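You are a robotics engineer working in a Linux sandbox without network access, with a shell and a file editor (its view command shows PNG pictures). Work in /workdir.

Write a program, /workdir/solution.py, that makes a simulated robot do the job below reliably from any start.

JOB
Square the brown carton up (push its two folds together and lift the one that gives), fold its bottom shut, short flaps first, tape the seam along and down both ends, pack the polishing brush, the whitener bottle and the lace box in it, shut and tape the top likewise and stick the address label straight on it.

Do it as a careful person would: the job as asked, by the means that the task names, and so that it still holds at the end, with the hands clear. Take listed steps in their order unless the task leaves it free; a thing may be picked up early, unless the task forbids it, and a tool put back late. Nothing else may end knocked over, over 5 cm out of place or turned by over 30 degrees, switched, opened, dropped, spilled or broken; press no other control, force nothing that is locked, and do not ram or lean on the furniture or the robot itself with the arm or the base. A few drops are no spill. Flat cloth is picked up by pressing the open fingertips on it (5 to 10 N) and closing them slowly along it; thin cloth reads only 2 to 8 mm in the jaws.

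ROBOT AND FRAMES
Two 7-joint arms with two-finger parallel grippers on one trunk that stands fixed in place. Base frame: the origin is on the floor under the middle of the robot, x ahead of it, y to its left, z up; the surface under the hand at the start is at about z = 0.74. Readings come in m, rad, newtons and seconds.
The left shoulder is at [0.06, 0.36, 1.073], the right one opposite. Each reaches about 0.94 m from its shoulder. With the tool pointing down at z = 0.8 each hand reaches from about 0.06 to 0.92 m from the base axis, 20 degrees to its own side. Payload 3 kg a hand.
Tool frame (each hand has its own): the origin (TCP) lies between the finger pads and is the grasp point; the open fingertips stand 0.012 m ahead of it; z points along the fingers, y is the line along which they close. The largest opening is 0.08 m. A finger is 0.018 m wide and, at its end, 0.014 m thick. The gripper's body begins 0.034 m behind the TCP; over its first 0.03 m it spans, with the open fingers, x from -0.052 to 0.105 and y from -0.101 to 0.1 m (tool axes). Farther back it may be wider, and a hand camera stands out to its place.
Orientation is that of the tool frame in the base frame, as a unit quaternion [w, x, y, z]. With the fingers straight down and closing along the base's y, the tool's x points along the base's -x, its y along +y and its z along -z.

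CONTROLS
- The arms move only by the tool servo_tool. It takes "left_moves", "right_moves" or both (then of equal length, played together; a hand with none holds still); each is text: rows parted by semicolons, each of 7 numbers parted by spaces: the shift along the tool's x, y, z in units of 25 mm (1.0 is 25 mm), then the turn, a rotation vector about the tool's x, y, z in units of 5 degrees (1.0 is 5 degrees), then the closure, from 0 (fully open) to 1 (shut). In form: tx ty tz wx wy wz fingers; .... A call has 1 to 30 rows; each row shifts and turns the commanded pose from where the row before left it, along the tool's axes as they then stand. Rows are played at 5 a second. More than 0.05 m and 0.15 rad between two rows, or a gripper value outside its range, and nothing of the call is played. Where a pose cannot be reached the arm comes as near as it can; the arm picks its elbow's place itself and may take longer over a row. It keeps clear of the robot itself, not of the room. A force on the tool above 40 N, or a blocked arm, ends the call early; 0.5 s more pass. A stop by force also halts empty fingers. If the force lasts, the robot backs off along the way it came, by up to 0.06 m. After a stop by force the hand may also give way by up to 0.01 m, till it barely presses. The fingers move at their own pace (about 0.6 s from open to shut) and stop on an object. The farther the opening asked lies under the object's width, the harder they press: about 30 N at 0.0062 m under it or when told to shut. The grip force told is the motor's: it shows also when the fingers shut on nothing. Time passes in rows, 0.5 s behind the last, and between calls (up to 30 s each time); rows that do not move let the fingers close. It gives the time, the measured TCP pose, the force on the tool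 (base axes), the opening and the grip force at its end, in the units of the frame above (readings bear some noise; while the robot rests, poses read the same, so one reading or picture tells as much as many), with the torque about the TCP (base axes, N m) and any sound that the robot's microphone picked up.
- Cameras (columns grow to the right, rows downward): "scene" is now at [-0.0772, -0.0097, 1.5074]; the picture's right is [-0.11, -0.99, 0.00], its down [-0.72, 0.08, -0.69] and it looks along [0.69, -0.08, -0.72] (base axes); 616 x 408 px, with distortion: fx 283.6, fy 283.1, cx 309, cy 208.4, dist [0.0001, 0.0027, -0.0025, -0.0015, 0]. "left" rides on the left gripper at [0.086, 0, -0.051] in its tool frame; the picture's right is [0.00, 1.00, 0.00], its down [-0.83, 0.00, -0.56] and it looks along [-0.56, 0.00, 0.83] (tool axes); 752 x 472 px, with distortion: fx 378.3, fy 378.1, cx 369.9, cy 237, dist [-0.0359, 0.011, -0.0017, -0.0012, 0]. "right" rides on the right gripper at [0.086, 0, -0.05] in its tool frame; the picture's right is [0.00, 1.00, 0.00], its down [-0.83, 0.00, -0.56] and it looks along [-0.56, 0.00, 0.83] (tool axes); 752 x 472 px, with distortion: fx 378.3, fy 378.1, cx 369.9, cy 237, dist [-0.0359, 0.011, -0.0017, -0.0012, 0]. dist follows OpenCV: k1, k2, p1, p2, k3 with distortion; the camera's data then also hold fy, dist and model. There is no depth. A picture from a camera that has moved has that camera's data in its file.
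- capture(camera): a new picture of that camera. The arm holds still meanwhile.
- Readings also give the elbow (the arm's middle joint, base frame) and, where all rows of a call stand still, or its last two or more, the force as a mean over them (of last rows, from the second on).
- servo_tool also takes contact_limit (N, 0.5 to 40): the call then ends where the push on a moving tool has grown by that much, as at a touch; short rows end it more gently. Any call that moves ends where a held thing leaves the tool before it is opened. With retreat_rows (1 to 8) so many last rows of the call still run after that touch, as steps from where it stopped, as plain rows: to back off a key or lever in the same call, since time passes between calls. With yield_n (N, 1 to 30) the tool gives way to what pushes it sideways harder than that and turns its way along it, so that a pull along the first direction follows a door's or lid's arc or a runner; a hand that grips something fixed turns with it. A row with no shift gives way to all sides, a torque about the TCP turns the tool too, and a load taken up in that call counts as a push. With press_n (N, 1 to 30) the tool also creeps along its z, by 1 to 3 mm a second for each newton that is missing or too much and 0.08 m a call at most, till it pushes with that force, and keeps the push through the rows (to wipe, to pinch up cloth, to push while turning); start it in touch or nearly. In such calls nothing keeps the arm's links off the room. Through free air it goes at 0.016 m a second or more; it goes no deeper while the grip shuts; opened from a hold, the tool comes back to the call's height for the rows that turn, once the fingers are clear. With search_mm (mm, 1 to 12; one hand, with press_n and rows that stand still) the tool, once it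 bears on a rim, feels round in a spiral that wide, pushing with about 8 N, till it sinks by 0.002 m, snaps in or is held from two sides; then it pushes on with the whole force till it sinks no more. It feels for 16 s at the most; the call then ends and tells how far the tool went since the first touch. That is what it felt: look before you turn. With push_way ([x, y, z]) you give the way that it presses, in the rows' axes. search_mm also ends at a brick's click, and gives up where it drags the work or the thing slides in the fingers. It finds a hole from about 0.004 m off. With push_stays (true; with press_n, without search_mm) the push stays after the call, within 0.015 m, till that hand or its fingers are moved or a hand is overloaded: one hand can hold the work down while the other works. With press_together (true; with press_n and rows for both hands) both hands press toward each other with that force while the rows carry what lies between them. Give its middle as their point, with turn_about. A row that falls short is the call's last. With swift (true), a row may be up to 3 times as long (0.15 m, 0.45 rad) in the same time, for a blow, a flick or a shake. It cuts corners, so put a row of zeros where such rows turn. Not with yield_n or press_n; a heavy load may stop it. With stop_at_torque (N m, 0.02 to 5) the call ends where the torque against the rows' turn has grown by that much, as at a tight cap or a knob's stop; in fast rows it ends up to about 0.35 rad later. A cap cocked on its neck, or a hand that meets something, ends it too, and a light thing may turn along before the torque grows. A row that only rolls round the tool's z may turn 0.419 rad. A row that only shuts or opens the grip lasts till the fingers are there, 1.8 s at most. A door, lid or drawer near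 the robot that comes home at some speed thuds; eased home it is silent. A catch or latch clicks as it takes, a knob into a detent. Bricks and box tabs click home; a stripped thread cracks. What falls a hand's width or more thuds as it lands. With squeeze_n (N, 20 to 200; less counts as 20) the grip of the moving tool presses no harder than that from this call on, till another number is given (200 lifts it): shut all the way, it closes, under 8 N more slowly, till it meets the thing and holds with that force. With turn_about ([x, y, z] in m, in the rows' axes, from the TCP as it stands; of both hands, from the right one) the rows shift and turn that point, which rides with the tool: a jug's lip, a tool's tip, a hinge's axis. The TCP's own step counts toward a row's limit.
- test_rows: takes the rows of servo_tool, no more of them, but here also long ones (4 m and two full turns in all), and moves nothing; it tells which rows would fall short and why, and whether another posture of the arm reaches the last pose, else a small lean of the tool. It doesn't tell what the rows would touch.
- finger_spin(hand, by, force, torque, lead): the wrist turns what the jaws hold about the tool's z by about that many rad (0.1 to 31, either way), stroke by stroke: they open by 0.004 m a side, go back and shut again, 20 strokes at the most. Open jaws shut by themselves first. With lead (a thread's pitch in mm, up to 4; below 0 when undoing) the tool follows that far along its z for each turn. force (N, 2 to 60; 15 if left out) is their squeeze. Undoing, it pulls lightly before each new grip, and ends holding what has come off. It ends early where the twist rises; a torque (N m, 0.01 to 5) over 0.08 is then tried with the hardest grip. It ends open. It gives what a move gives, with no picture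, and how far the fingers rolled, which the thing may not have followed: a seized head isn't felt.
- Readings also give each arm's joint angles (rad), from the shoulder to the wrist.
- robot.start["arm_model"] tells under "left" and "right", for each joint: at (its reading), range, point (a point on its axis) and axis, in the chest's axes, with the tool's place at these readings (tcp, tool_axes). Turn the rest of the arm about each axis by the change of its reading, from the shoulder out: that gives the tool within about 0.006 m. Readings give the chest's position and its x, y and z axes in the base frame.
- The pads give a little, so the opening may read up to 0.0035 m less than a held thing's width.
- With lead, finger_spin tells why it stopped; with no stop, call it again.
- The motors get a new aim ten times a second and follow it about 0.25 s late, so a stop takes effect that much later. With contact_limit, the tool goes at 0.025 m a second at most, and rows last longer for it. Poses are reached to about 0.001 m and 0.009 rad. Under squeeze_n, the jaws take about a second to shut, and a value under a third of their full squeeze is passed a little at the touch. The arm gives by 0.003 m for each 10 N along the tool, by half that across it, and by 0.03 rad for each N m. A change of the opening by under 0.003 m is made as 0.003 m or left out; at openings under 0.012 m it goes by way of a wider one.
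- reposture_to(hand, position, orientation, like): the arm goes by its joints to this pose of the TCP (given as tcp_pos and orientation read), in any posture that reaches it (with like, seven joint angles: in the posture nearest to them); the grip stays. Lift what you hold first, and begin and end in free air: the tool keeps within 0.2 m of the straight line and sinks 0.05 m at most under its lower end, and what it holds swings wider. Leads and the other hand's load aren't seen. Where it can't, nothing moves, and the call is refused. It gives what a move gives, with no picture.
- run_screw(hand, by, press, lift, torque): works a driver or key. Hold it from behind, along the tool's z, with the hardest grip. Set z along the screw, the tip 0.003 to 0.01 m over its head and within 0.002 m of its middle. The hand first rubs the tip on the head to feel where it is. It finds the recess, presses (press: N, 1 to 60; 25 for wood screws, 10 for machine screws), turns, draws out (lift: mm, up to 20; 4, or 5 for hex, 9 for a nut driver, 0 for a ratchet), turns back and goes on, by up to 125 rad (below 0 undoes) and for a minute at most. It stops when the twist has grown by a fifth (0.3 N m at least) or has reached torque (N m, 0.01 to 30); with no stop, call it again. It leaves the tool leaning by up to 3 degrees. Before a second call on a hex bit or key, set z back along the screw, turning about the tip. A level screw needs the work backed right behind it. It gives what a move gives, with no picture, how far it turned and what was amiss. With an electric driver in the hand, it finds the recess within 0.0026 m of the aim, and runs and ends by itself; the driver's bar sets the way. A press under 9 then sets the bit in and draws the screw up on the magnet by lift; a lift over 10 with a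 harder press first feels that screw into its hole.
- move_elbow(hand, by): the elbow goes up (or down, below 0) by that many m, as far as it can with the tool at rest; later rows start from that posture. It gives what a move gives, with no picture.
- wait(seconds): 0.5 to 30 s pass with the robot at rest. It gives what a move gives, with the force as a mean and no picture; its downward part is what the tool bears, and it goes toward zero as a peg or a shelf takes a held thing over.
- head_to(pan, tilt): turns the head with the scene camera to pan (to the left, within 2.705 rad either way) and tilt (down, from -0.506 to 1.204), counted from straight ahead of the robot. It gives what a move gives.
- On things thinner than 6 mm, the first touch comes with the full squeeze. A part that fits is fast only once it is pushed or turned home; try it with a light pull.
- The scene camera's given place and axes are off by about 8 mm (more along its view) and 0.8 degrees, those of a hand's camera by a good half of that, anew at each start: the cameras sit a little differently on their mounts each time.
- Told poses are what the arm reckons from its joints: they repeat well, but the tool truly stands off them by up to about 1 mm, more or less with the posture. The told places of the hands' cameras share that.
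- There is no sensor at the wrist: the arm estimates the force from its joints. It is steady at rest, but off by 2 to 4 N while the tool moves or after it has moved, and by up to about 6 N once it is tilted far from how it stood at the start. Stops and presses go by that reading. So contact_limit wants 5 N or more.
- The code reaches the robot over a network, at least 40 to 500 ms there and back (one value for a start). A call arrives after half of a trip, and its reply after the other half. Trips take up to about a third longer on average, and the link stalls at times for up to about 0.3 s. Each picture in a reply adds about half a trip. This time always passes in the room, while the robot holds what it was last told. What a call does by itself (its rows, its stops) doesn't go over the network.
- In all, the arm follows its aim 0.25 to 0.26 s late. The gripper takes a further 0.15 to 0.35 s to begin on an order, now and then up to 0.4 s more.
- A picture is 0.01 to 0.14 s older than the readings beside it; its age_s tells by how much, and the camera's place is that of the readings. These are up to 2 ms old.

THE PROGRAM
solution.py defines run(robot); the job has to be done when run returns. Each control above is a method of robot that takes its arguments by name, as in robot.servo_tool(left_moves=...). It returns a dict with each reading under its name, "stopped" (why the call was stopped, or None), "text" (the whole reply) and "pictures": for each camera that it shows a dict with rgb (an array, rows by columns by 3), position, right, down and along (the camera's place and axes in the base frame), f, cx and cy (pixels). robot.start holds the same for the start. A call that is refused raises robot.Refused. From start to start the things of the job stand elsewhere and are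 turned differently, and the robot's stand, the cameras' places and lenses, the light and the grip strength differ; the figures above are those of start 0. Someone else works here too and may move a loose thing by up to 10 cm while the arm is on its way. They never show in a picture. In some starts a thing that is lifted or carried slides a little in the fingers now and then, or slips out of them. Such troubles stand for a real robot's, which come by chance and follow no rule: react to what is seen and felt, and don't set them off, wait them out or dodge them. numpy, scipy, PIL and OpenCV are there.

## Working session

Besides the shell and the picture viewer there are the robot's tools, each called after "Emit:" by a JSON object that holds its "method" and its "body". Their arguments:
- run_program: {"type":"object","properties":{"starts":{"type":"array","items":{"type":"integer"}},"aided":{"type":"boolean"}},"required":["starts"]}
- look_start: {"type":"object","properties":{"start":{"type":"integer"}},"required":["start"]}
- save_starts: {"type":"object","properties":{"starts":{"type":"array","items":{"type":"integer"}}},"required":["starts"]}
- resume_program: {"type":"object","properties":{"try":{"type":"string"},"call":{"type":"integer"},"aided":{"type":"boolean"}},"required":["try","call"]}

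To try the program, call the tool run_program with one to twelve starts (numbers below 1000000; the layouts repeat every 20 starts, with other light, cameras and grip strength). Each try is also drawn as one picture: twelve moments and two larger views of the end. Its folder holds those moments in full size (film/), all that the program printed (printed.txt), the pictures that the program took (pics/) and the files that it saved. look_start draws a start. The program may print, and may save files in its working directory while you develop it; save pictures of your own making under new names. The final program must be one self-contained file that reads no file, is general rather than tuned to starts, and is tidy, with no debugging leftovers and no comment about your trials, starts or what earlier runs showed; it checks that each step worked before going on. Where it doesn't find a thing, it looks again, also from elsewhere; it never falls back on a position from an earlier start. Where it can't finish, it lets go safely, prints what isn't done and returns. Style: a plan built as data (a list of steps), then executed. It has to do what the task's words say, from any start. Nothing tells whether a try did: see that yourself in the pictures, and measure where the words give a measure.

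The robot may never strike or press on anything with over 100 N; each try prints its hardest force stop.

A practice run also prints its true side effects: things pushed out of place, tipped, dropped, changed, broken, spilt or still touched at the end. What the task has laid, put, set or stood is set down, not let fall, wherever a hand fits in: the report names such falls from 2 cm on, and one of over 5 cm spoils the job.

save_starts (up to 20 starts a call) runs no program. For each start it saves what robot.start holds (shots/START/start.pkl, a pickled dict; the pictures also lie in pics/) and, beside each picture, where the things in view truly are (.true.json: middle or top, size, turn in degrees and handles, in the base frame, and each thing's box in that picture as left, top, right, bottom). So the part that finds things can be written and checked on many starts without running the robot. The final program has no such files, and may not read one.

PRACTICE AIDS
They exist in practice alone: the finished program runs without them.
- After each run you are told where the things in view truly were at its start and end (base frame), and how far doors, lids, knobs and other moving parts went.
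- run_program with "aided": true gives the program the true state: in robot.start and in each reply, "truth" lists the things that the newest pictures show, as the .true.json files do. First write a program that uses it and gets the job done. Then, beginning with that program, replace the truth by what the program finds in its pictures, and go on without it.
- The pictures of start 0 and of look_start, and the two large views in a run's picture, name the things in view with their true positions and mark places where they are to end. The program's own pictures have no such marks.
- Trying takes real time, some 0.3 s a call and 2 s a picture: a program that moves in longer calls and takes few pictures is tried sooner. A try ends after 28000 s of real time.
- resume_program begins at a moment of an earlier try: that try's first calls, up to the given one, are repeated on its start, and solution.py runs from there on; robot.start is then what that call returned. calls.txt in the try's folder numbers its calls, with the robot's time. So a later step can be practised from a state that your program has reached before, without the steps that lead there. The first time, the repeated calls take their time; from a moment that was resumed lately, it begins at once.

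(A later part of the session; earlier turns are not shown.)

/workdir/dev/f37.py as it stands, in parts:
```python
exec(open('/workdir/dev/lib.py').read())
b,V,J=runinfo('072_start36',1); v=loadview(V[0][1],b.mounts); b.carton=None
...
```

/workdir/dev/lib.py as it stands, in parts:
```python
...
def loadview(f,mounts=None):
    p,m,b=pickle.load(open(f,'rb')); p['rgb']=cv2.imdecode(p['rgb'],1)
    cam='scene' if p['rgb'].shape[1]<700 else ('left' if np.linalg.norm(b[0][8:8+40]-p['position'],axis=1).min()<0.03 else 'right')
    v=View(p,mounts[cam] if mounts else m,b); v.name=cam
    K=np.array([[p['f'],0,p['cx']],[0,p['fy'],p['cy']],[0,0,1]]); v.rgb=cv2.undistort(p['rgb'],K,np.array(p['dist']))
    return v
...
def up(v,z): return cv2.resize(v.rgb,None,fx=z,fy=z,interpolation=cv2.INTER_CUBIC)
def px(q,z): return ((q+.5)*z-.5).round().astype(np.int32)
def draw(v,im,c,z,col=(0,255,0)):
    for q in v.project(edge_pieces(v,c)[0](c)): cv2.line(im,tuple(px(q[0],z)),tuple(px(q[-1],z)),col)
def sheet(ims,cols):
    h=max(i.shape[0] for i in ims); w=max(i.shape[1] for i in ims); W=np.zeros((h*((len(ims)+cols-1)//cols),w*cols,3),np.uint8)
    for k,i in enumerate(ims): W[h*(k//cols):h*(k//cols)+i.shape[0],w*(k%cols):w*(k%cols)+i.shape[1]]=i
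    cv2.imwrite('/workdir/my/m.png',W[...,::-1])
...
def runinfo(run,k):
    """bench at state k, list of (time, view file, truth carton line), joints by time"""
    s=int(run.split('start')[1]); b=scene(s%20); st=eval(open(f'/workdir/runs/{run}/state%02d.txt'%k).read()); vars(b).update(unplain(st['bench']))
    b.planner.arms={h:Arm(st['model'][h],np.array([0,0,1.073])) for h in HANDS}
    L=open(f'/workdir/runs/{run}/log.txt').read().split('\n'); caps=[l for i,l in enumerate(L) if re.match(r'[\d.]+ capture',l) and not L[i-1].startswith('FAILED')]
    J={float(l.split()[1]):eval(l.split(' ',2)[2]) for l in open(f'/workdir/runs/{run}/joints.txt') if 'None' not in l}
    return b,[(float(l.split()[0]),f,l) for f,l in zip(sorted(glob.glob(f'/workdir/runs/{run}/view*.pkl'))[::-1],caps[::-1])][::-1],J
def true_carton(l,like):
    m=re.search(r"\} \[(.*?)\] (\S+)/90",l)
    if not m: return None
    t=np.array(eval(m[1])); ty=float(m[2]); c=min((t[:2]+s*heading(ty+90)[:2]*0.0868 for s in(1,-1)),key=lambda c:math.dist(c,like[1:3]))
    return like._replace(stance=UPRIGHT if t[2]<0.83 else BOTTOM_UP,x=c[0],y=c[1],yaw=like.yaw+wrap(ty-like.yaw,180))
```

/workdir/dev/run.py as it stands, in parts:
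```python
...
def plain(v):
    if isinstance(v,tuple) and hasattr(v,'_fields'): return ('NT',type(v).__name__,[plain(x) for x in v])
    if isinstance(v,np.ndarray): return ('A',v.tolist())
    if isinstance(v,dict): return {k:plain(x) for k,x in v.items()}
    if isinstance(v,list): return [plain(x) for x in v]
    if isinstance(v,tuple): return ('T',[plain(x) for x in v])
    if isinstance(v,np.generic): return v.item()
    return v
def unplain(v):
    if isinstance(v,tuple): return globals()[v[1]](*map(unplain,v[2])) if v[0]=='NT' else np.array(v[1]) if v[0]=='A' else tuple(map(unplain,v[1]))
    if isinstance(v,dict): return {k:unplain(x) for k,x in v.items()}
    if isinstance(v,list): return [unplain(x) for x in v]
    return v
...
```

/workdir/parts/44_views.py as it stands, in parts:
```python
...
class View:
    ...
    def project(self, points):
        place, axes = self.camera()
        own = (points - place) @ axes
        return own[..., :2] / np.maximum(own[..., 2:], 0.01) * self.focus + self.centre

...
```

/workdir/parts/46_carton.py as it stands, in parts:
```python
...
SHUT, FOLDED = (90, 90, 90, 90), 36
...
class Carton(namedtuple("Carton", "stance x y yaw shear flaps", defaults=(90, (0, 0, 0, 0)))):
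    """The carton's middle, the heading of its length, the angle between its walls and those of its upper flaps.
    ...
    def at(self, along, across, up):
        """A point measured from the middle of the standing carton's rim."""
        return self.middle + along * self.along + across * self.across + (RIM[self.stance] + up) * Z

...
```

```bash
cd /workdir && cat parts/76_pack.py parts/78_label.py parts/80_plan.py; cat dev/run.py; cat mk.py
```

```text
def way_to_free(bench, name, hand, carton):
    """The move after which a hand can pick up a thing that is hemmed in, or None."""
    return way_aside(bench, name, carton, lambda by: all(bench.pickings(name, hand, carton, by - short * unit(by))
                                                         for short in (0, 0.014)))


def stowing_plan(bench, carton, name, each):
    """The merit and the choice of the hand that is best placed to put a thing in. Later things are likely to come free."""
    plans, pose, block = [(0, None)], bench.things[name], carton.block()
    later = any(other in bench.things for other in GOODS[:GOODS.index(name)])
    for hand in HANDS:
        merit, choices = bench.choose({hand: stowing_ways(carton, name)}, each=each, close=[lowered(block, 0.008)])
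        if merit and not bench.pickings(name, hand, carton):
            slid = pose + 0.06 * heading(bearing(carton.middle - pose))
            merit = min(merit, 0.91, bench.choose({hand: fetching_ways(slid, GRIPS[name])}, without=bench.things, each=6)[0])
            merit = merit if merit and (later or way_to_free(bench, name, hand, carton)) else 0
        plans.append((merit, choices))
    return max(plans, key=lambda plan: plan[0])


def packing_merit(bench, carton, to_beat, each=20):
    merit = shutting_merit(bench, carton, to_beat, each)
    for name in GOODS:
        if merit > to_beat and name in bench.things:
            merit = min(merit, stowing_plan(bench, carton, name, each // 2)[0])
    return merit


def pack(name, bench):
    hands = bench.hands
    if name not in bench.things:
        return
    choices = stowing_plan(bench, bench.carton, name, THOROUGH)[1]
    if not choices:
        raise Trouble(f"no hand can bring the {name} into the carton")
    hand, = choices
    for _ in range(3):
        move = not bench.pickings(name, hand, bench.carton) and way_to_free(bench, name, hand, bench.carton)
        if move:
            move()
    take(bench, hand, name, bench.pickings(name, hand, bench.carton), GENTLE)
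    tracks = bench.begin((1, choices))
    hands.play(tracks, 1, 5, step=0.008, swing=0.05)
    hands.play(tracks, 5, -3, step=0.003, swing=0.03, contact_limit=12)
    hands.play(tracks, -3, -2, step=0.0015, hold=1, contact_limit=8)
    if abs(hands.gap(hand) - GRIPS[name][0].width) > 0.005 or hands.pose(hand).p[2] > tracks[hand][-3].p[2] + 0.012:
        raise Trouble(f"the {name} did not reach the carton's floor")
    hands.grip({hand: tracks[hand][-1].gap}, squeeze_n=FIRM)
    del bench.held[hand]
    hands.load[hand] = NO_LOAD
    hands.play(tracks, -2, step=0.012)
    bench.locate()


def labelling_plan(bench, carton, each):
    """The merit, the hand, and the side of its camera with which the label can be both peeled off and laid on."""
    pose, best = bench.things[LABEL], (0, None, None)
    for hand, camera in itertools.product(HANDS, (1, -1)):
        merit = bench.choose({hand: peeling_ways(pose, camera)}, [*blocks_of(LABEL, pose), carton.block()], [LABEL], each)[0]
        if merit > best[0]:
            merit = min(merit, bench.choose({hand: laying_ways(carton, camera)}, [carton.block()], each=each)[0])
            best = max(best, (merit, hand, camera), key=lambda plan: plan[0])
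    return best


def labelling_merit(bench, carton, to_beat, each=20):
    return labelling_plan(bench, carton, each)[0] if LABEL in bench.things else 1


def peel_label(bench):
    if LABEL not in bench.things:
        return
    hands, pose = bench.hands, bench.things[LABEL]
    _, hand, camera = labelling_plan(bench, bench.carton, THOROUGH)
    if not hand:
        raise Trouble("no hand can bring the label to the carton")
    feeder = blocks_of(LABEL, pose)
    tracks = bench.begin(bench.choose({hand: peeling_ways(pose, camera)}, [*feeder, bench.carton.block()], [LABEL], THOROUGH))
    hands.play(tracks, 1, 2, step=0.015)
    hands.play(tracks, 2, 4, step=0.005, hold=1)
    hands.play(tracks, 4, 5, hold=5, squeeze_n=FIRM)
    if not 0.0001 < hands.gap(hand) < 0.002:
        raise Trouble(f"the {hand} hand missed the label's tab")
    hands.play(tracks, 5, 6, step=0.005)
    hands.play(tracks, 6, step=0.012, hold=1)
    if hands.gap(hand) < 0.0001:
        raise Trouble("the label slipped from the fingers")
    del bench.things[LABEL]
    bench.fixed += feeder
    bench.held[hand], hands.load[hand] = (LABEL, camera, pose), LABEL_LOAD


def lay_label(bench):
    hands = bench.hands
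    for hand, (_, camera, _) in list(bench.held.items()):
        tracks = bench.begin(bench.choose({hand: laying_ways(bench.carton, camera)}, [bench.carton.block()], each=THOROUGH))
        hands.play(tracks, 1, 2, step=0.008)
        hands.play(tracks, 2, 6, step=0.004, hold=2)
        hands.play(tracks, 6, 7, hold=3)
        del bench.held[hand]
        hands.load[hand] = NO_LOAD
        hands.play(tracks, 7, 8, step=0.004, hold=2)
        hands.play(tracks, 8, step=0.015)
    label_on_top(bench)


def label_on_top(bench):
    """The pose of the label where it lies flat on the carton."""
    carton = bench.locate()
    view = bench.view()
    top = shape_of(view, [view.project(np.array([carton.at(x * 0.13, y * 0.095, CARD) for x, y in ((1, 1), (1, -1), (-1, -1), (-1, 1))]))])
    up = RIM[carton.stance] + CARD - TABLE
    kind = Kind([prism(0, 0, LABEL_LENGTH, 0.076, up, up + 0.0005)], white, (carton.yaw,))
    for seen in sightings(view, kind, top & (view.arm_depth > 2)):
        if seen.match > 0.78:
            return seen.pose
    raise Trouble("the label does not lie flat on the carton")


def press_label(bench):
    hands, pose = bench.hands, label_on_top(bench)
    rated = bench.choose_either(dabbing_ways(bench.carton, pose), bulk=[bench.carton.block()], each=THOROUGH)
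    (hand, poses), = bench.begin(rated).items()
    height = hands.feel_down(hand, poses[1], 0.008, 0.012)
    dabs = [shifted(dab, (height + up) * Z) for dab in poses[1:-1] for up in (0.008, -0.006, -0.006, -0.006, 0.008)]
    hands.move(hand, *dabs[1:], step=0.005)
    hands.move(hand, poses[-1], step=0.02)
    if abs(wrap(label_on_top(bench)[2] - bench.carton.yaw, 180)) > 6:
        print("The label sits askew.")


# ---------------------------------------------------------------- the plan

ROOMY, WORKABLE, TRIES = 0.8, 0.2, 5

PLAN = [
    ("find the things", [survey]),
    ("square the carton up", [slide_clear, open_carton, stand_up, true_up]),
    ("fold the bottom shut", [partial(make_room, shutting_merit, ROOMY), fold_short_flaps, fold_long_flaps]),
    ("tape the bottom", [partial(make_room, shutting_merit, WORKABLE), tape_seam]),
    ("turn the carton over", [partial(make_room, turning_merit, ROOMY), turn_over]),
    ("pack the lace box", [partial(make_room, packing_merit, ROOMY), partial(pack, BOX)]),
    ("pack the polishing brush", [partial(make_room, packing_merit, WORKABLE), partial(pack, BRUSH)]),
    ("pack the whitener bottle", [partial(make_room, packing_merit, WORKABLE), partial(pack, BOTTLE)]),
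    ("fold the top shut", [partial(make_room, shutting_merit, WORKABLE), fold_short_flaps, fold_long_flaps]),
    ("tape the top", [partial(make_room, shutting_merit, WORKABLE), tape_seam]),
    ("lay the label on", [partial(make_room, labelling_merit, 2 * WORKABLE), peel_label, lay_label]),
    ("press the label down", [press_label]),
]


def let_go(bench):
    """After a mishap: draws the hands back, sets down what they hold and looks at everything anew."""
    hands = bench.hands
    hands.back_out(bench.held)
    bench.rated = {}
    for hand, (name, _, pose) in list(bench.held.items()):
        if hands.gap(hand) < (0.0001 if name == LABEL else 0.01):
            print(f"The {name} has slipped out of the {hand} hand.")
            del bench.held[hand]
            bench.things[name], hands.load[hand] = pose, NO_LOAD
        elif name != LABEL:
            put_back(bench, hand)
    if bench.carton:
        bench.locate()


def carry_out(bench, text, acts):
    """Does one step of the plan, letting go and beginning it again after a mishap. Tells whether it is done."""
    bench.planner.shunned = {h: [] for h in HANDS}
    for attempt in range(TRIES + 1):
        try:
            if attempt:
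                let_go(bench)
            if attempt < TRIES:
                for act in acts:
                    bench.hands.trail = []
                    act(bench)
                return True
        except (Trouble, bench.robot.Refused) as trouble:
            print(f"Trouble while trying to {text}: {trouble}")
    return False


def run(robot):
    bench = Bench(robot)
    for done, (text, acts) in enumerate(PLAN):
        if not carry_out(bench, text, acts):
            print("Not done: " + "; ".join(text for text, _ in PLAN[done:]))
            return
    print("The carton is packed, taped and labelled.")


# ---- development harness
import pickle,base64,time,traceback,json
np.set_printoptions(precision=3,suppress=True,linewidth=200)
class Proxy:
    def __init__(s,r): s.r=r; s.start=r.start; s.Refused=r.Refused; s.T={}; s.q={}; s.log=open('log.txt','w'); s.ql=open('joints.txt','w'); s.t=r.start.get('time_s',0)
    def __getattr__(s,n):
        f=getattr(s.r,n)
        def g(**k):
            try: o=f(**k)
            except s.Refused as e: print('REFUSED',n,{a:np.round(b,3) if isinstance(b,list) else b for a,b in k.items()},'from',s.q.get(k.get('hand')),e,file=s.log,flush=True); raise
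            s.q={h:o.get(h+'_joint angles',s.q.get(h)) for h in HANDS}
            if 'like' in k and np.abs(np.array(k['like'])-s.q[k['hand']]).max()>0.05: print('OTHER POSTURE',np.round(k['like'],2),s.q[k['hand']],file=s.log)
            s.t=o.get('time_s',s.t)
            if n!='capture': print(n,s.t,s.q,file=s.ql,flush=True)
            if o.get('truth'): s.T={t['name']:t for t in o['truth']}
            extra=[l for l in o['text'].split('\n') if l and not l.startswith(("left","right","chest","head","time_s","truth","stops so far"))]
            print('%.1f'%s.t,n,{a:(b.count(';')+1 if isinstance(b,str) and 'moves' in a else b) for a,b in k.items() if a not in('position','orientation','like')},*('%s p%s F%s g%.1f/%.0f'%(h[0],o.get(h+'_tcp_pos'),o.get(h+'_contact_force'),1000*o.get(h+'_finger_gap',0),o.get(h+'_grasp_force',0)) for h in HANDS if n!='capture'),str(extra)[:300] if n!='capture' else brief(s.T),file=s.log,flush=True)
            return o
        return g
def brief(T):
    c=T.get("brown carton",{})
    return '%s %s/%s '%(c.get('centre'),c.get('yaw'),c.get('tilt'))+" ".join("".join(w[0] for w in n.split()[2:]).upper()+"=%.0f"%t["now"] for n,t in T.items() if ("flap" in n and abs(t["now"])>2) or "left wall" in n)
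def cs(c): return c and '%s %.4f %.4f yaw %.1f sh %.1f fl %s'%(c.stance,c.x,c.y,c.yaw,c.shear,np.round(c.flaps))
def plain(v):
    if isinstance(v,tuple) and hasattr(v,'_fields'): return ('NT',type(v).__name__,[plain(x) for x in v])
    if isinstance(v,np.ndarray): return ('A',v.tolist())
    if isinstance(v,dict): return {k:plain(x) for k,x in v.items()}
    if isinstance(v,list): return [plain(x) for x in v]
    if isinstance(v,tuple): return ('T',[plain(x) for x in v])
    if isinstance(v,np.generic): return v.item()
    return v
def unplain(v):
    if isinstance(v,tuple): return globals()[v[1]](*map(unplain,v[2])) if v[0]=='NT' else np.array(v[1]) if v[0]=='A' else tuple(map(unplain,v[1]))
    if isinstance(v,dict): return {k:unplain(x) for k,x in v.items()}
    if isinstance(v,list): return [unplain(x) for x in v]
    return v
def save(b,k):
    st={a:v for a,v in vars(b).items() if a not in('robot','hands','planner','rated')}
    open('state%02d.txt'%k,'w').write(repr(dict(t=b.robot.t,bench=plain(st),aim=plain(b.hands.aim),load=plain(b.hands.load),model=b.robot.start['arm_model'])))
def restore(robot,S):
    robot.start['arm_model']=S['model']
    if 'left_tcp_pos' not in robot.start or 'chest position' not in robot.start: robot.start.update(robot.wait(seconds=0.5))
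    b=Bench(robot); vars(b).update(unplain(S['bench'])); b.hands.aim=unplain(S['aim'])
    b.hands.load={h:(np.array(l[0]).reshape(-1,3),np.array(l[1])) for h,l in unplain(S['load']).items()}
    return b
_View=View.__init__
def _view(self,picture,mount,balls,n=[0]):
    _View(self,picture,mount,balls); n[0]+=1
    pickle.dump(({k:(cv2.imencode('.png',v)[1] if k=='rgb' else v) for k,v in picture.items()},mount.copy(),balls),open('view%03d.pkl'%n[0],'wb'))
View.__init__=_view
def name_of(act): return act.__name__ if hasattr(act,'__name__') else act.func.__name__
def run(robot):
    robot=Proxy(robot)
    b=restore(robot,STATE) if STATE else Bench(robot)
    def logged(k,act):
        def g(b):
            t0,c0=time.time(),time.process_time()
            print('##',k,name_of(act),file=robot.log,flush=True)
            try: act(b)
            except Exception as e:
                msg=('FAILED',k,name_of(act),'t=%.0f'%robot.t,repr(e)[:200],[f'{f.name}:{f.lineno}' for f in traceback.extract_tb(e.__traceback__)][1:6])
                print(*msg); print(*msg,file=robot.log,flush=True); robot.capture(camera='scene'); raise
            finally: print('#=',k,name_of(act),'t=%.0f real %.0f cpu %.0f'%(robot.t,time.time()-t0,time.process_time()-c0),cs(b.carton),'|',brief(robot.T),file=robot.log,flush=True)
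        return g
    for k,(text,acts) in list(enumerate(PLAN))[FIRST:LAST]:
        acts=[logged(k,a) for a in acts]
        try: ok=carry_out(b,text,acts) if RETRY else ([a(b) for a in acts],True)[1]
        except Exception as e: ok=False; print(repr(e)[:200],[f'{f.name}:{f.lineno}' for f in traceback.extract_tb(e.__traceback__)][-3:])
        if not ok: print('GAVE UP at',k,text); return
        save(b,k+1)
    print('ALL DONE',cs(b.carton),'|',brief(robot.T))
#!/usr/bin/env python3
# mk.py [from RUN] FIRST LAST [retry] [extra.py] : development solution.py
import sys,glob,re,py_compile,os
os.chdir('/workdir'); a=sys.argv[1:]; state='None'
if a[0]=='from':
    run=glob.glob('runs/%s*'%a[1])[0]; a=a[2:]
    state=open(glob.glob(run+'/**/state%02d.txt'%int(a[0]),recursive=True)[0]).read(); t=eval(state)['t']
    L=[l for l in open(run+'/calls.txt') if re.search(r'(?<![\d.])%s(?!\d)'%re.escape('%.1f'%t),l[:40])]
    print(run,t,[l[:60] for l in L])
src=''.join(open(f).read() for f in sorted(glob.glob('parts/[0-8]*.py')))+open('dev/run.py').read()
src+='\nFIRST,LAST,RETRY=%s,%s,%s\nSTATE=%s\n'%(a[0],a[1],'retry' in a,state)
for x in a[2:]:
    if x.endswith('.py'): src+=open(x).read()
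open('solution.py','w').write(src); py_compile.compile('solution.py',doraise=True)
```

```bash
cd /workdir
ls runs | tail -22 | tr '\n' ' '; echo; grep -h -i -m2 "left the\|leaves the\|slip" runs/07[0-2]*/log.txt runs/06[5-9]*/log.txt 2>/dev/null | cut -c1-420; grep -c . runs/072*40/log.txt; ls runs/072*40 | head -20 | tr '\n' ' '; cat dev/err.py; cat dev/lib.py
```

```text
065_start5 066_start21 066_start27 066_start32 066_start36 067_start22 067_start27 067_start29 067_start32 067_start36 067_start39 068_start29 069_start29 071_start29 072_start22 072_start27 072_start36 072_start39 072_start40 072_start43 072_start46 072_start48 
523.8 reposture_to {'hand': 'right'} l p[0.5254, -0.1557, 0.992] F[0.7, 0.2, -1.6] g0.0/24 r p[0.5522, -0.5476, 1.0088] F[0.0, -0.3, -0.5] g0.0/28 ['heard: thud', 'stopped (right hand): the held thing left the tool; the commanded pose is now the measured one']
FAILED 3 tape_seam t=524 Trouble('stopped (right hand): the held thing left the tool; the commanded pose is now the measured one') ['tape_seam:1970', 'put_back:1591', 'take_up:1492', 'take_up:597', '<genexpr>:597']
352.4 servo_tool {'right_moves': 8} l p[0.4199, 0.4, 1.1998] F[1.9, 1.3, 1.0] g0.0/27 r p[0.6545, -0.6604, 0.8795] F[1.9, 0.1, 0.8] g0.0/26 ['stopped in row 8 (right hand): the held thing left the tool; the commanded pose is now the measured one']
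FAILED 3 tape_seam t=352 Trouble('stopped in row 8 (right hand): the held thing left the tool; the commanded pose is now the measured one') ['tape_seam:1952', 'take:1583', 'shift:451', 'move:448', 'follow:425']
988.8 reposture_to {'hand': 'right'} l p[0.5304, -0.159, 0.9935] F[0.5, -0.5, 0.2] g0.0/18 r p[0.4506, -0.5954, 0.8857] F[0.7, 0.9, -1.2] g0.0/18 ['stopped (right hand): the held thing left the tool; the commanded pose is now the measured one']
FAILED 3 tape_seam t=989 Trouble('stopped (right hand): the held thing left the tool; the commanded pose is now the measured one') ['tape_seam:1919', 'put_back:1564', 'take_up:1465', 'take_up:574', '<genexpr>:574']
596
calls.txt film film.png joints.txt log.txt pics printed.txt solution.py state01.txt state02.txt state03.txt state04.txt state05.txt state06.txt state07.txt state08.txt view001.pkl view002.pkl view003.pkl view004.pkl import re,glob,sys,numpy as np
for d in sorted(glob.glob('/workdir/runs/%s_start*'%sys.argv[1])):
    E={}
    for l in open(d+'/log.txt'):
        m=re.match(r'#= (\d+) (\w+) .*(bottom up|upright) (\S+) (\S+) yaw (\S+) sh (\S+) fl \[(.*?)\] \| \[(.*?)\] (\S+)/90(.*)',l)
        if not m or m[2] in('slide_clear','open_carton','stand_up'): continue
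        x,y,yaw=map(float,m.group(4,5,6)); t=np.array(eval(m[9]))[:2]; ty=float(m[10]); fl=[float(v) for v in m[8].split()]
        n=np.array([np.cos(np.radians(ty+90)),np.sin(np.radians(ty+90))]); c=min((t+s*n*0.0868 for s in(1,-1)),key=lambda c:np.hypot(c[0]-x,c[1]-y))
        e=(np.array([x,y])-c)*1000
        if np.abs(e).max()<15: E.setdefault(m[3][0]+('S' if fl[0]>78 else 'F' if fl[0]>30 else 'O'),[]).append([*e,(yaw-ty+90)%180-90])
    print(d[-7:],' '.join('%s %s'%(k,np.round(np.mean(v,0),1)) for k,v in E.items()))
import pickle,json,glob,sys,time
exec(''.join(open(f).read() for f in sorted(glob.glob('/workdir/parts/[0-8]*.py'))))
np.set_printoptions(precision=3,suppress=True,linewidth=220)
_r=open('/workdir/dev/run.py').read()
exec(_r[_r.index('def cs('):_r.index('def save(')])
def truth(s):
    T={}
    for f in glob.glob(f'/workdir/shots/{s%20}/pics/*.true.json'):
        for t in json.load(open(f))['things']: T[t['name'].replace('red ','')]=t
    return T
def loadview(f,mounts=None):
    p,m,b=pickle.load(open(f,'rb')); p['rgb']=cv2.imdecode(p['rgb'],1)
    cam='scene' if p['rgb'].shape[1]<700 else ('left' if np.linalg.norm(b[0][8:8+40]-p['position'],axis=1).min()<0.03 else 'right')
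    v=View(p,mounts[cam] if mounts else m,b); v.name=cam
    K=np.array([[p['f'],0,p['cx']],[0,p['fy'],p['cy']],[0,0,1]]); v.rgb=cv2.undistort(p['rgb'],K,np.array(p['dist']))
    return v
def state(run,k): return unplain(eval(open(glob.glob(f'/workdir/runs/{run}*/state%02d.txt'%k)[0]).read())['bench'])
def up(v,z): return cv2.resize(v.rgb,None,fx=z,fy=z,interpolation=cv2.INTER_CUBIC)
def px(q,z): return ((q+.5)*z-.5).round().astype(np.int32)
def draw(v,im,c,z,col=(0,255,0)):
    for q in v.project(edge_pieces(v,c)[0](c)): cv2.line(im,tuple(px(q[0],z)),tuple(px(q[-1],z)),col)
def sheet(ims,cols):
    h=max(i.shape[0] for i in ims); w=max(i.shape[1] for i in ims); W=np.zeros((h*((len(ims)+cols-1)//cols),w*cols,3),np.uint8)
    for k,i in enumerate(ims): W[h*(k//cols):h*(k//cols)+i.shape[0],w*(k%cols):w*(k%cols)+i.shape[1]]=i
    cv2.imwrite('/workdir/my/m.png',W[...,::-1])
class Fake:
    def __init__(s,d): s.start=d
def scene(s):
    b=Bench(Fake(pickle.load(open(f'/workdir/shots/{s}/start.pkl','rb')))); vars(b).update(unplain(pickle.load(open('/workdir/my/scenes.pkl','rb'))[s])); return b
import re
def runinfo(run,k):
    """bench at state k, list of (time, view file, truth carton line), joints by time"""
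    s=int(run.split('start')[1]); b=scene(s%20); st=eval(open(f'/workdir/runs/{run}/state%02d.txt'%k).read()); vars(b).update(unplain(st['bench']))
    b.planner.arms={h:Arm(st['model'][h],np.array([0,0,1.073])) for h in HANDS}
    L=open(f'/workdir/runs/{run}/log.txt').read().split('\n'); caps=[l for i,l in enumerate(L) if re.match(r'[\d.]+ capture',l) and not L[i-1].startswith('FAILED')]
    J={float(l.split()[1]):eval(l.split(' ',2)[2]) for l in open(f'/workdir/runs/{run}/joints.txt') if 'None' not in l}
    return b,[(float(l.split()[0]),f,l) for f,l in zip(sorted(glob.glob(f'/workdir/runs/{run}/view*.pkl'))[::-1],caps[::-1])][::-1],J
def true_carton(l,like):
    m=re.search(r"\} \[(.*?)\] (\S+)/90",l)
    if not m: return None
    t=np.array(eval(m[1])); ty=float(m[2]); c=min((t[:2]+s*heading(ty+90)[:2]*0.0868 for s in(1,-1)),key=lambda c:math.dist(c,like[1:3]))
    return like._replace(stance=UPRIGHT if t[2]<0.83 else BOTTOM_UP,x=c[0],y=c[1],yaw=like.yaw+wrap(ty-like.yaw,180))
```

```bash
cd /workdir && grep -n "^#=\|FAILED" runs/072_start40/log.txt | cut -c1-230 | tail -22; grep -l "left the tool" runs/*/log.txt; grep -h -B3 -A1 "left the tool" runs/072_start40/log.txt | cut -c1-260 | head -12
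```

```text
369:#= 6 make_room t=647 real 3 cpu 2 upright 0.5309 -0.1974 yaw -147.4 sh 90.1 fl [-0.  3.  2.  1.] | [0.481, -0.126, 0.792] 32.0/90 LW=88
411:#= 6 pack t=717 real 72 cpu 4 upright 0.5298 -0.2025 yaw -145.7 sh 90.2 fl [ 1.  3. -1.  1.] | [0.477, -0.132, 0.792] 34.0/90 LW=88
413:#= 7 make_room t=717 real 2 cpu 2 upright 0.5298 -0.2025 yaw -145.7 sh 90.2 fl [ 1.  3. -1.  1.] | [0.477, -0.132, 0.792] 34.0/90 LW=88
447:#= 7 pack t=772 real 69 cpu 3 upright 0.5293 -0.2023 yaw -145.5 sh 90.2 fl [-1.  3. -1. -1.] | [0.477, -0.132, 0.792] 34.0/90 LW=88
449:#= 8 make_room t=772 real 2 cpu 1 upright 0.5293 -0.2023 yaw -145.5 sh 90.2 fl [-1.  3. -1. -1.] | [0.477, -0.132, 0.792] 34.0/90 LW=88
461:FAILED 8 fold_short_flaps t=800 Trouble('something is in the way of a short flap') ['fold_short_flaps:1831']
463:#= 8 fold_short_flaps t=800 real 34 cpu 1 upright 0.5293 -0.2023 yaw -145.5 sh 90.2 fl [-1. 96. -1. 96.] | [0.487, -0.127, 0.792] 34.0/90 RTF=135 LW=88 LTF=168 RBF=90 LBF=90 FBF=90 BBF=90
471:#= 8 make_room t=817 real 3 cpu 1 upright 0.5379 -0.1966 yaw -145.8 sh 90.3 fl [  2. 102.  -1.  91.] | [0.487, -0.127, 0.792] 34.0/90 LTF=102 LW=88
488:FAILED 8 fold_short_flaps t=851 Trouble('something is in the way of a short flap') ['fold_short_flaps:1831']
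490:#= 8 fold_short_flaps t=851 real 36 cpu 1 upright 0.5379 -0.1966 yaw -145.8 sh 90.3 fl [ 2. 96. -1. 96.] | [0.498, -0.12, 0.792] 34.0/90 LW=88 RTF=136 LTF=172 RBF=90 LBF=90 FBF=90 BBF=90
502:#= 8 make_room t=872 real 2 cpu 1 upright 0.5479 -0.1897 yaw -145.9 sh 90.3 fl [  2. 104.  -2.  81.] | [0.498, -0.12, 0.792] 34.0/90 LTF=105 LW=88
520:#= 8 fold_short_flaps t=912 real 40 cpu 2 upright 0.5592 -0.1839 yaw -145.6 sh 90.3 fl [  2. 106.  -2.  82.] | [0.508, -0.115, 0.792] 34.0/90 LTF=106 LW=88
529:FAILED 8 fold_long_flaps t=927 Trouble('stopped in row 9 (left hand): the force on the tool passed its limit at 52 N (the readings are from after the stop); the commanded pose is now the measured one') ['fold_long_flaps:1844',
531:#= 8 fold_long_flaps t=927 real 17 cpu 2 upright 0.5592 -0.1839 yaw -145.6 sh 90.3 fl [48 90 48 90] | [0.502, -0.109, 0.792] 34.0/90 BTF=12 FTF=30 RTF=83 LTF=105 FBF=90 BBF=90 LW=89 RBF=90
537:#= 8 make_room t=937 real 1 cpu 1 upright 0.5521 -0.1788 yaw -145.3 sh 90.3 fl [  3. 106.   1.  83.] | [0.502, -0.109, 0.792] 34.0/90 LTF=105 FTF=13 LW=89
555:#= 8 fold_short_flaps t=974 real 39 cpu 1 upright 0.5616 -0.1718 yaw -145.5 sh 90.4 fl [ -0. 105.   1.  82.] | [0.513, -0.102, 0.792] 34.0/90 LTF=106 FTF=13 LW=89
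565:FAILED 8 fold_long_flaps t=991 Trouble('stopped in row 8 (left hand): the force on the tool passed its limit at 48 N (the readings are from after the stop); the commanded pose is now the measured one') ['fold_long_flaps:1844',
567:#= 8 fold_long_flaps t=991 real 16 cpu 1 upright 0.5616 -0.1718 yaw -145.5 sh 90.4 fl [48 90 48 90] | [0.507, -0.094, 0.792] 34.0/90 BTF=9 FTF=30 RTF=83 LTF=106 FBF=90 BBF=90 LW=89 RBF=90
575:#= 8 make_room t=1002 real 1 cpu 1 upright 0.5565 -0.1621 yaw -145.6 sh 90.4 fl [ 19. 103.  25.  83.] | [0.507, -0.094, 0.792] 34.0/90 LTF=106 LW=89 FTF=13
577:#= 8 fold_short_flaps t=1002 real 0 cpu 0 upright 0.5565 -0.1621 yaw -145.6 sh 90.4 fl [ 19. 103.  25.  83.] | [0.507, -0.094, 0.792] 34.0/90 LTF=106 LW=89 FTF=13
588:FAILED 8 fold_long_flaps t=1018 Trouble('stopped in row 8 (left hand): the force on the tool passed its limit at 49 N (the readings are from after the stop); the commanded pose is now the measured one') ['fold_long_flaps:1844'
590:#= 8 fold_long_flaps t=1018 real 14 cpu 1 upright 0.5565 -0.1621 yaw -145.6 sh 90.4 fl [48 90 48 90] | [0.5, -0.083, 0.792] 35.0/90 BTF=8 FTF=31 RTF=83 LTF=106 BBF=90 FBF=90 LW=88 RBF=90
runs/067_start29/log.txt
runs/072_start22/log.txt
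runs/072_start40/log.txt
344.3 servo_tool {'right_moves': 4} l p[0.4198, 0.4, 1.1999] F[1.3, 1.1, 1.1] g0.0/27 r p[0.6543, -0.6594, 0.825] F[1.5, 1.5, 2.0] g58.3/0 []
347.4 servo_tool {'right_moves': 12, 'contact_limit': 10} l p[0.4199, 0.3999, 1.1999] F[1.3, 1.1, 1.1] g0.0/28 r p[0.6544, -0.6602, 0.7694] F[2.6, -0.7, 1.3] g58.3/0 []
349.9 servo_tool {'right_moves': 7, 'squeeze_n': 200} l p[0.4199, 0.3999, 1.1999] F[1.3, 1.1, 1.1] g0.0/27 r p[0.6544, -0.6602, 0.7696] F[1.8, 0.5, 1.3] g22.0/35 []
352.4 servo_tool {'right_moves': 8} l p[0.4199, 0.4, 1.1998] F[1.9, 1.3, 1.0] g0.0/27 r p[0.6545, -0.6604, 0.8795] F[1.9, 0.1, 0.8] g0.0/26 ['stopped in row 8 (right hand): the held thing left the tool; the commanded pose is now the measured one']
FAILED 3 tape_seam t=352 Trouble('stopped in row 8 (right hand): the held thing left the tool; the commanded pose is now the measured one') ['tape_seam:1952', 'take:1583', 'shift:451', 'move:448', 'follow:425']
352.4 capture {'camera': 'scene'} [0.488, -0.122, 0.876] -148.0/90 BBF=50
--
568.0 servo_tool {'left_moves': 4} l p[0.5263, 0.107, 0.8156] F[0.7, 0.2, 0.2] g71.6/0 r p[0.4198, -0.4003, 1.2001] F[1.1, -0.2, 0.3] g50.0/0 []
571.0 servo_tool {'left_moves': 12, 'contact_limit': 10} l p[0.5265, 0.1068, 0.7606] F[1.9, 0.3, 0.1] g71.6/0 r p[0.4198, -0.4003, 1.2001] F[1.2, -0.1, 0.3] g50.0/0 []
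574.6 servo_tool {'left_moves': 7, 'squeeze_n': 20} l p[0.5268, 0.1068, 0.7608] F[1.5, 2.0, 0.3] g47.2/17 r p[0.4198, -0.4003, 1.2] F[1.2, -0.2, 0.3] g50.0/0 []
576.2 servo_tool {'left_moves': 8} l p[0.5265, 0.1074, 0.8341] F[1.9, -0.1, -0.1] g37.4/0 r p[0.42, -0.4003, 1.2] F[0.9, 0.2, 0.1] g50.0/0 ['stopped in row 6 (left hand): the held thing left the tool; the commanded pose is now the measured one']
FAILED 5 pack t=576 Trouble('stopped in row 6 (left hand): the held thing left the tool; the commanded pose is now the measured one') ['pack:2066', 'take:1583', 'shift:451', 'move:448', 'follow:425']
```

```bash
cd /workdir && cat > dev/f40.py <<'EOF'
# collects the parked scene views of run 072 with true cartons
exec(open('/workdir/dev/lib.py').read())
out=[]
for d in sorted(glob.glob('/workdir/runs/072_start*')):
    run=d.split('/')[-1]
    if not glob.glob(d+'/state02.txt'): continue
    b,V,J=runinfo(run,2)
    L=open(d+'/log.txt').read().split('\n')
    for i,l in enumerate(L):
        m=re.match(r'#= (\d+) (\w+) t=(\d+).*(bottom up|upright) (\S+) (\S+) yaw (\S+) sh (\S+) fl \[(.*?)\]',l)
        if not m or m[2] in('slide_clear','open_carton','stand_up') or L[i-1].startswith('##') or L[i-2].startswith('FAILED'): continue
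        est=Carton(m[4],*map(float,m.group(5,6,7,8)),tuple(float(v) for v in m[9].split()))
        c=[(t,f,ln) for t,f,ln in V if t<=int(m[3])+1 and "'scene'" in ln]
        t,f,ln=c[-1]; tr=true_carton(ln,est)
        if tr and math.dist(tr[1:3],est[1:3])<0.02: out.append((run,m[2],int(m[1]),f,plain(est),plain(tr),{k:v.tolist() for k,v in b.mounts.items()},ln[ln.index('/90'):]))
pickle.dump(out,open('/workdir/my/located.pkl','wb')); print(len(out))
ims=[]
for run,act,k,f,est,tr,mounts,ln in out:
    est,tr=unplain(est),unplain(tr)
    if est.shut and act in('tape_seam','press_label') and len(ims)<12:
        v=loadview(f,{k:np.array(m) for k,m in mounts.items()}); z=3; im=up(v,z); draw(v,im,tr._replace(flaps=SHUT,shear=90),z)
        c=px(v.project(tr.at(0,0,-0.07)),z); ims.append(im[max(c[1]-190,0):c[1]+190,max(c[0]-190,0):c[0]+190]); print(run,act,k)
sheet(ims,4)
EOF
python3 dev/f40.py
```

```text
91
072_start22 tape_seam 3
072_start22 tape_seam 9
072_start22 press_label 11
072_start27 tape_seam 3
072_start27 tape_seam 9
072_start27 press_label 11
072_start36 tape_seam 3
072_start36 tape_seam 9
072_start36 press_label 11
072_start40 tape_seam 3
072_start43 tape_seam 3
072_start48 tape_seam 3
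```

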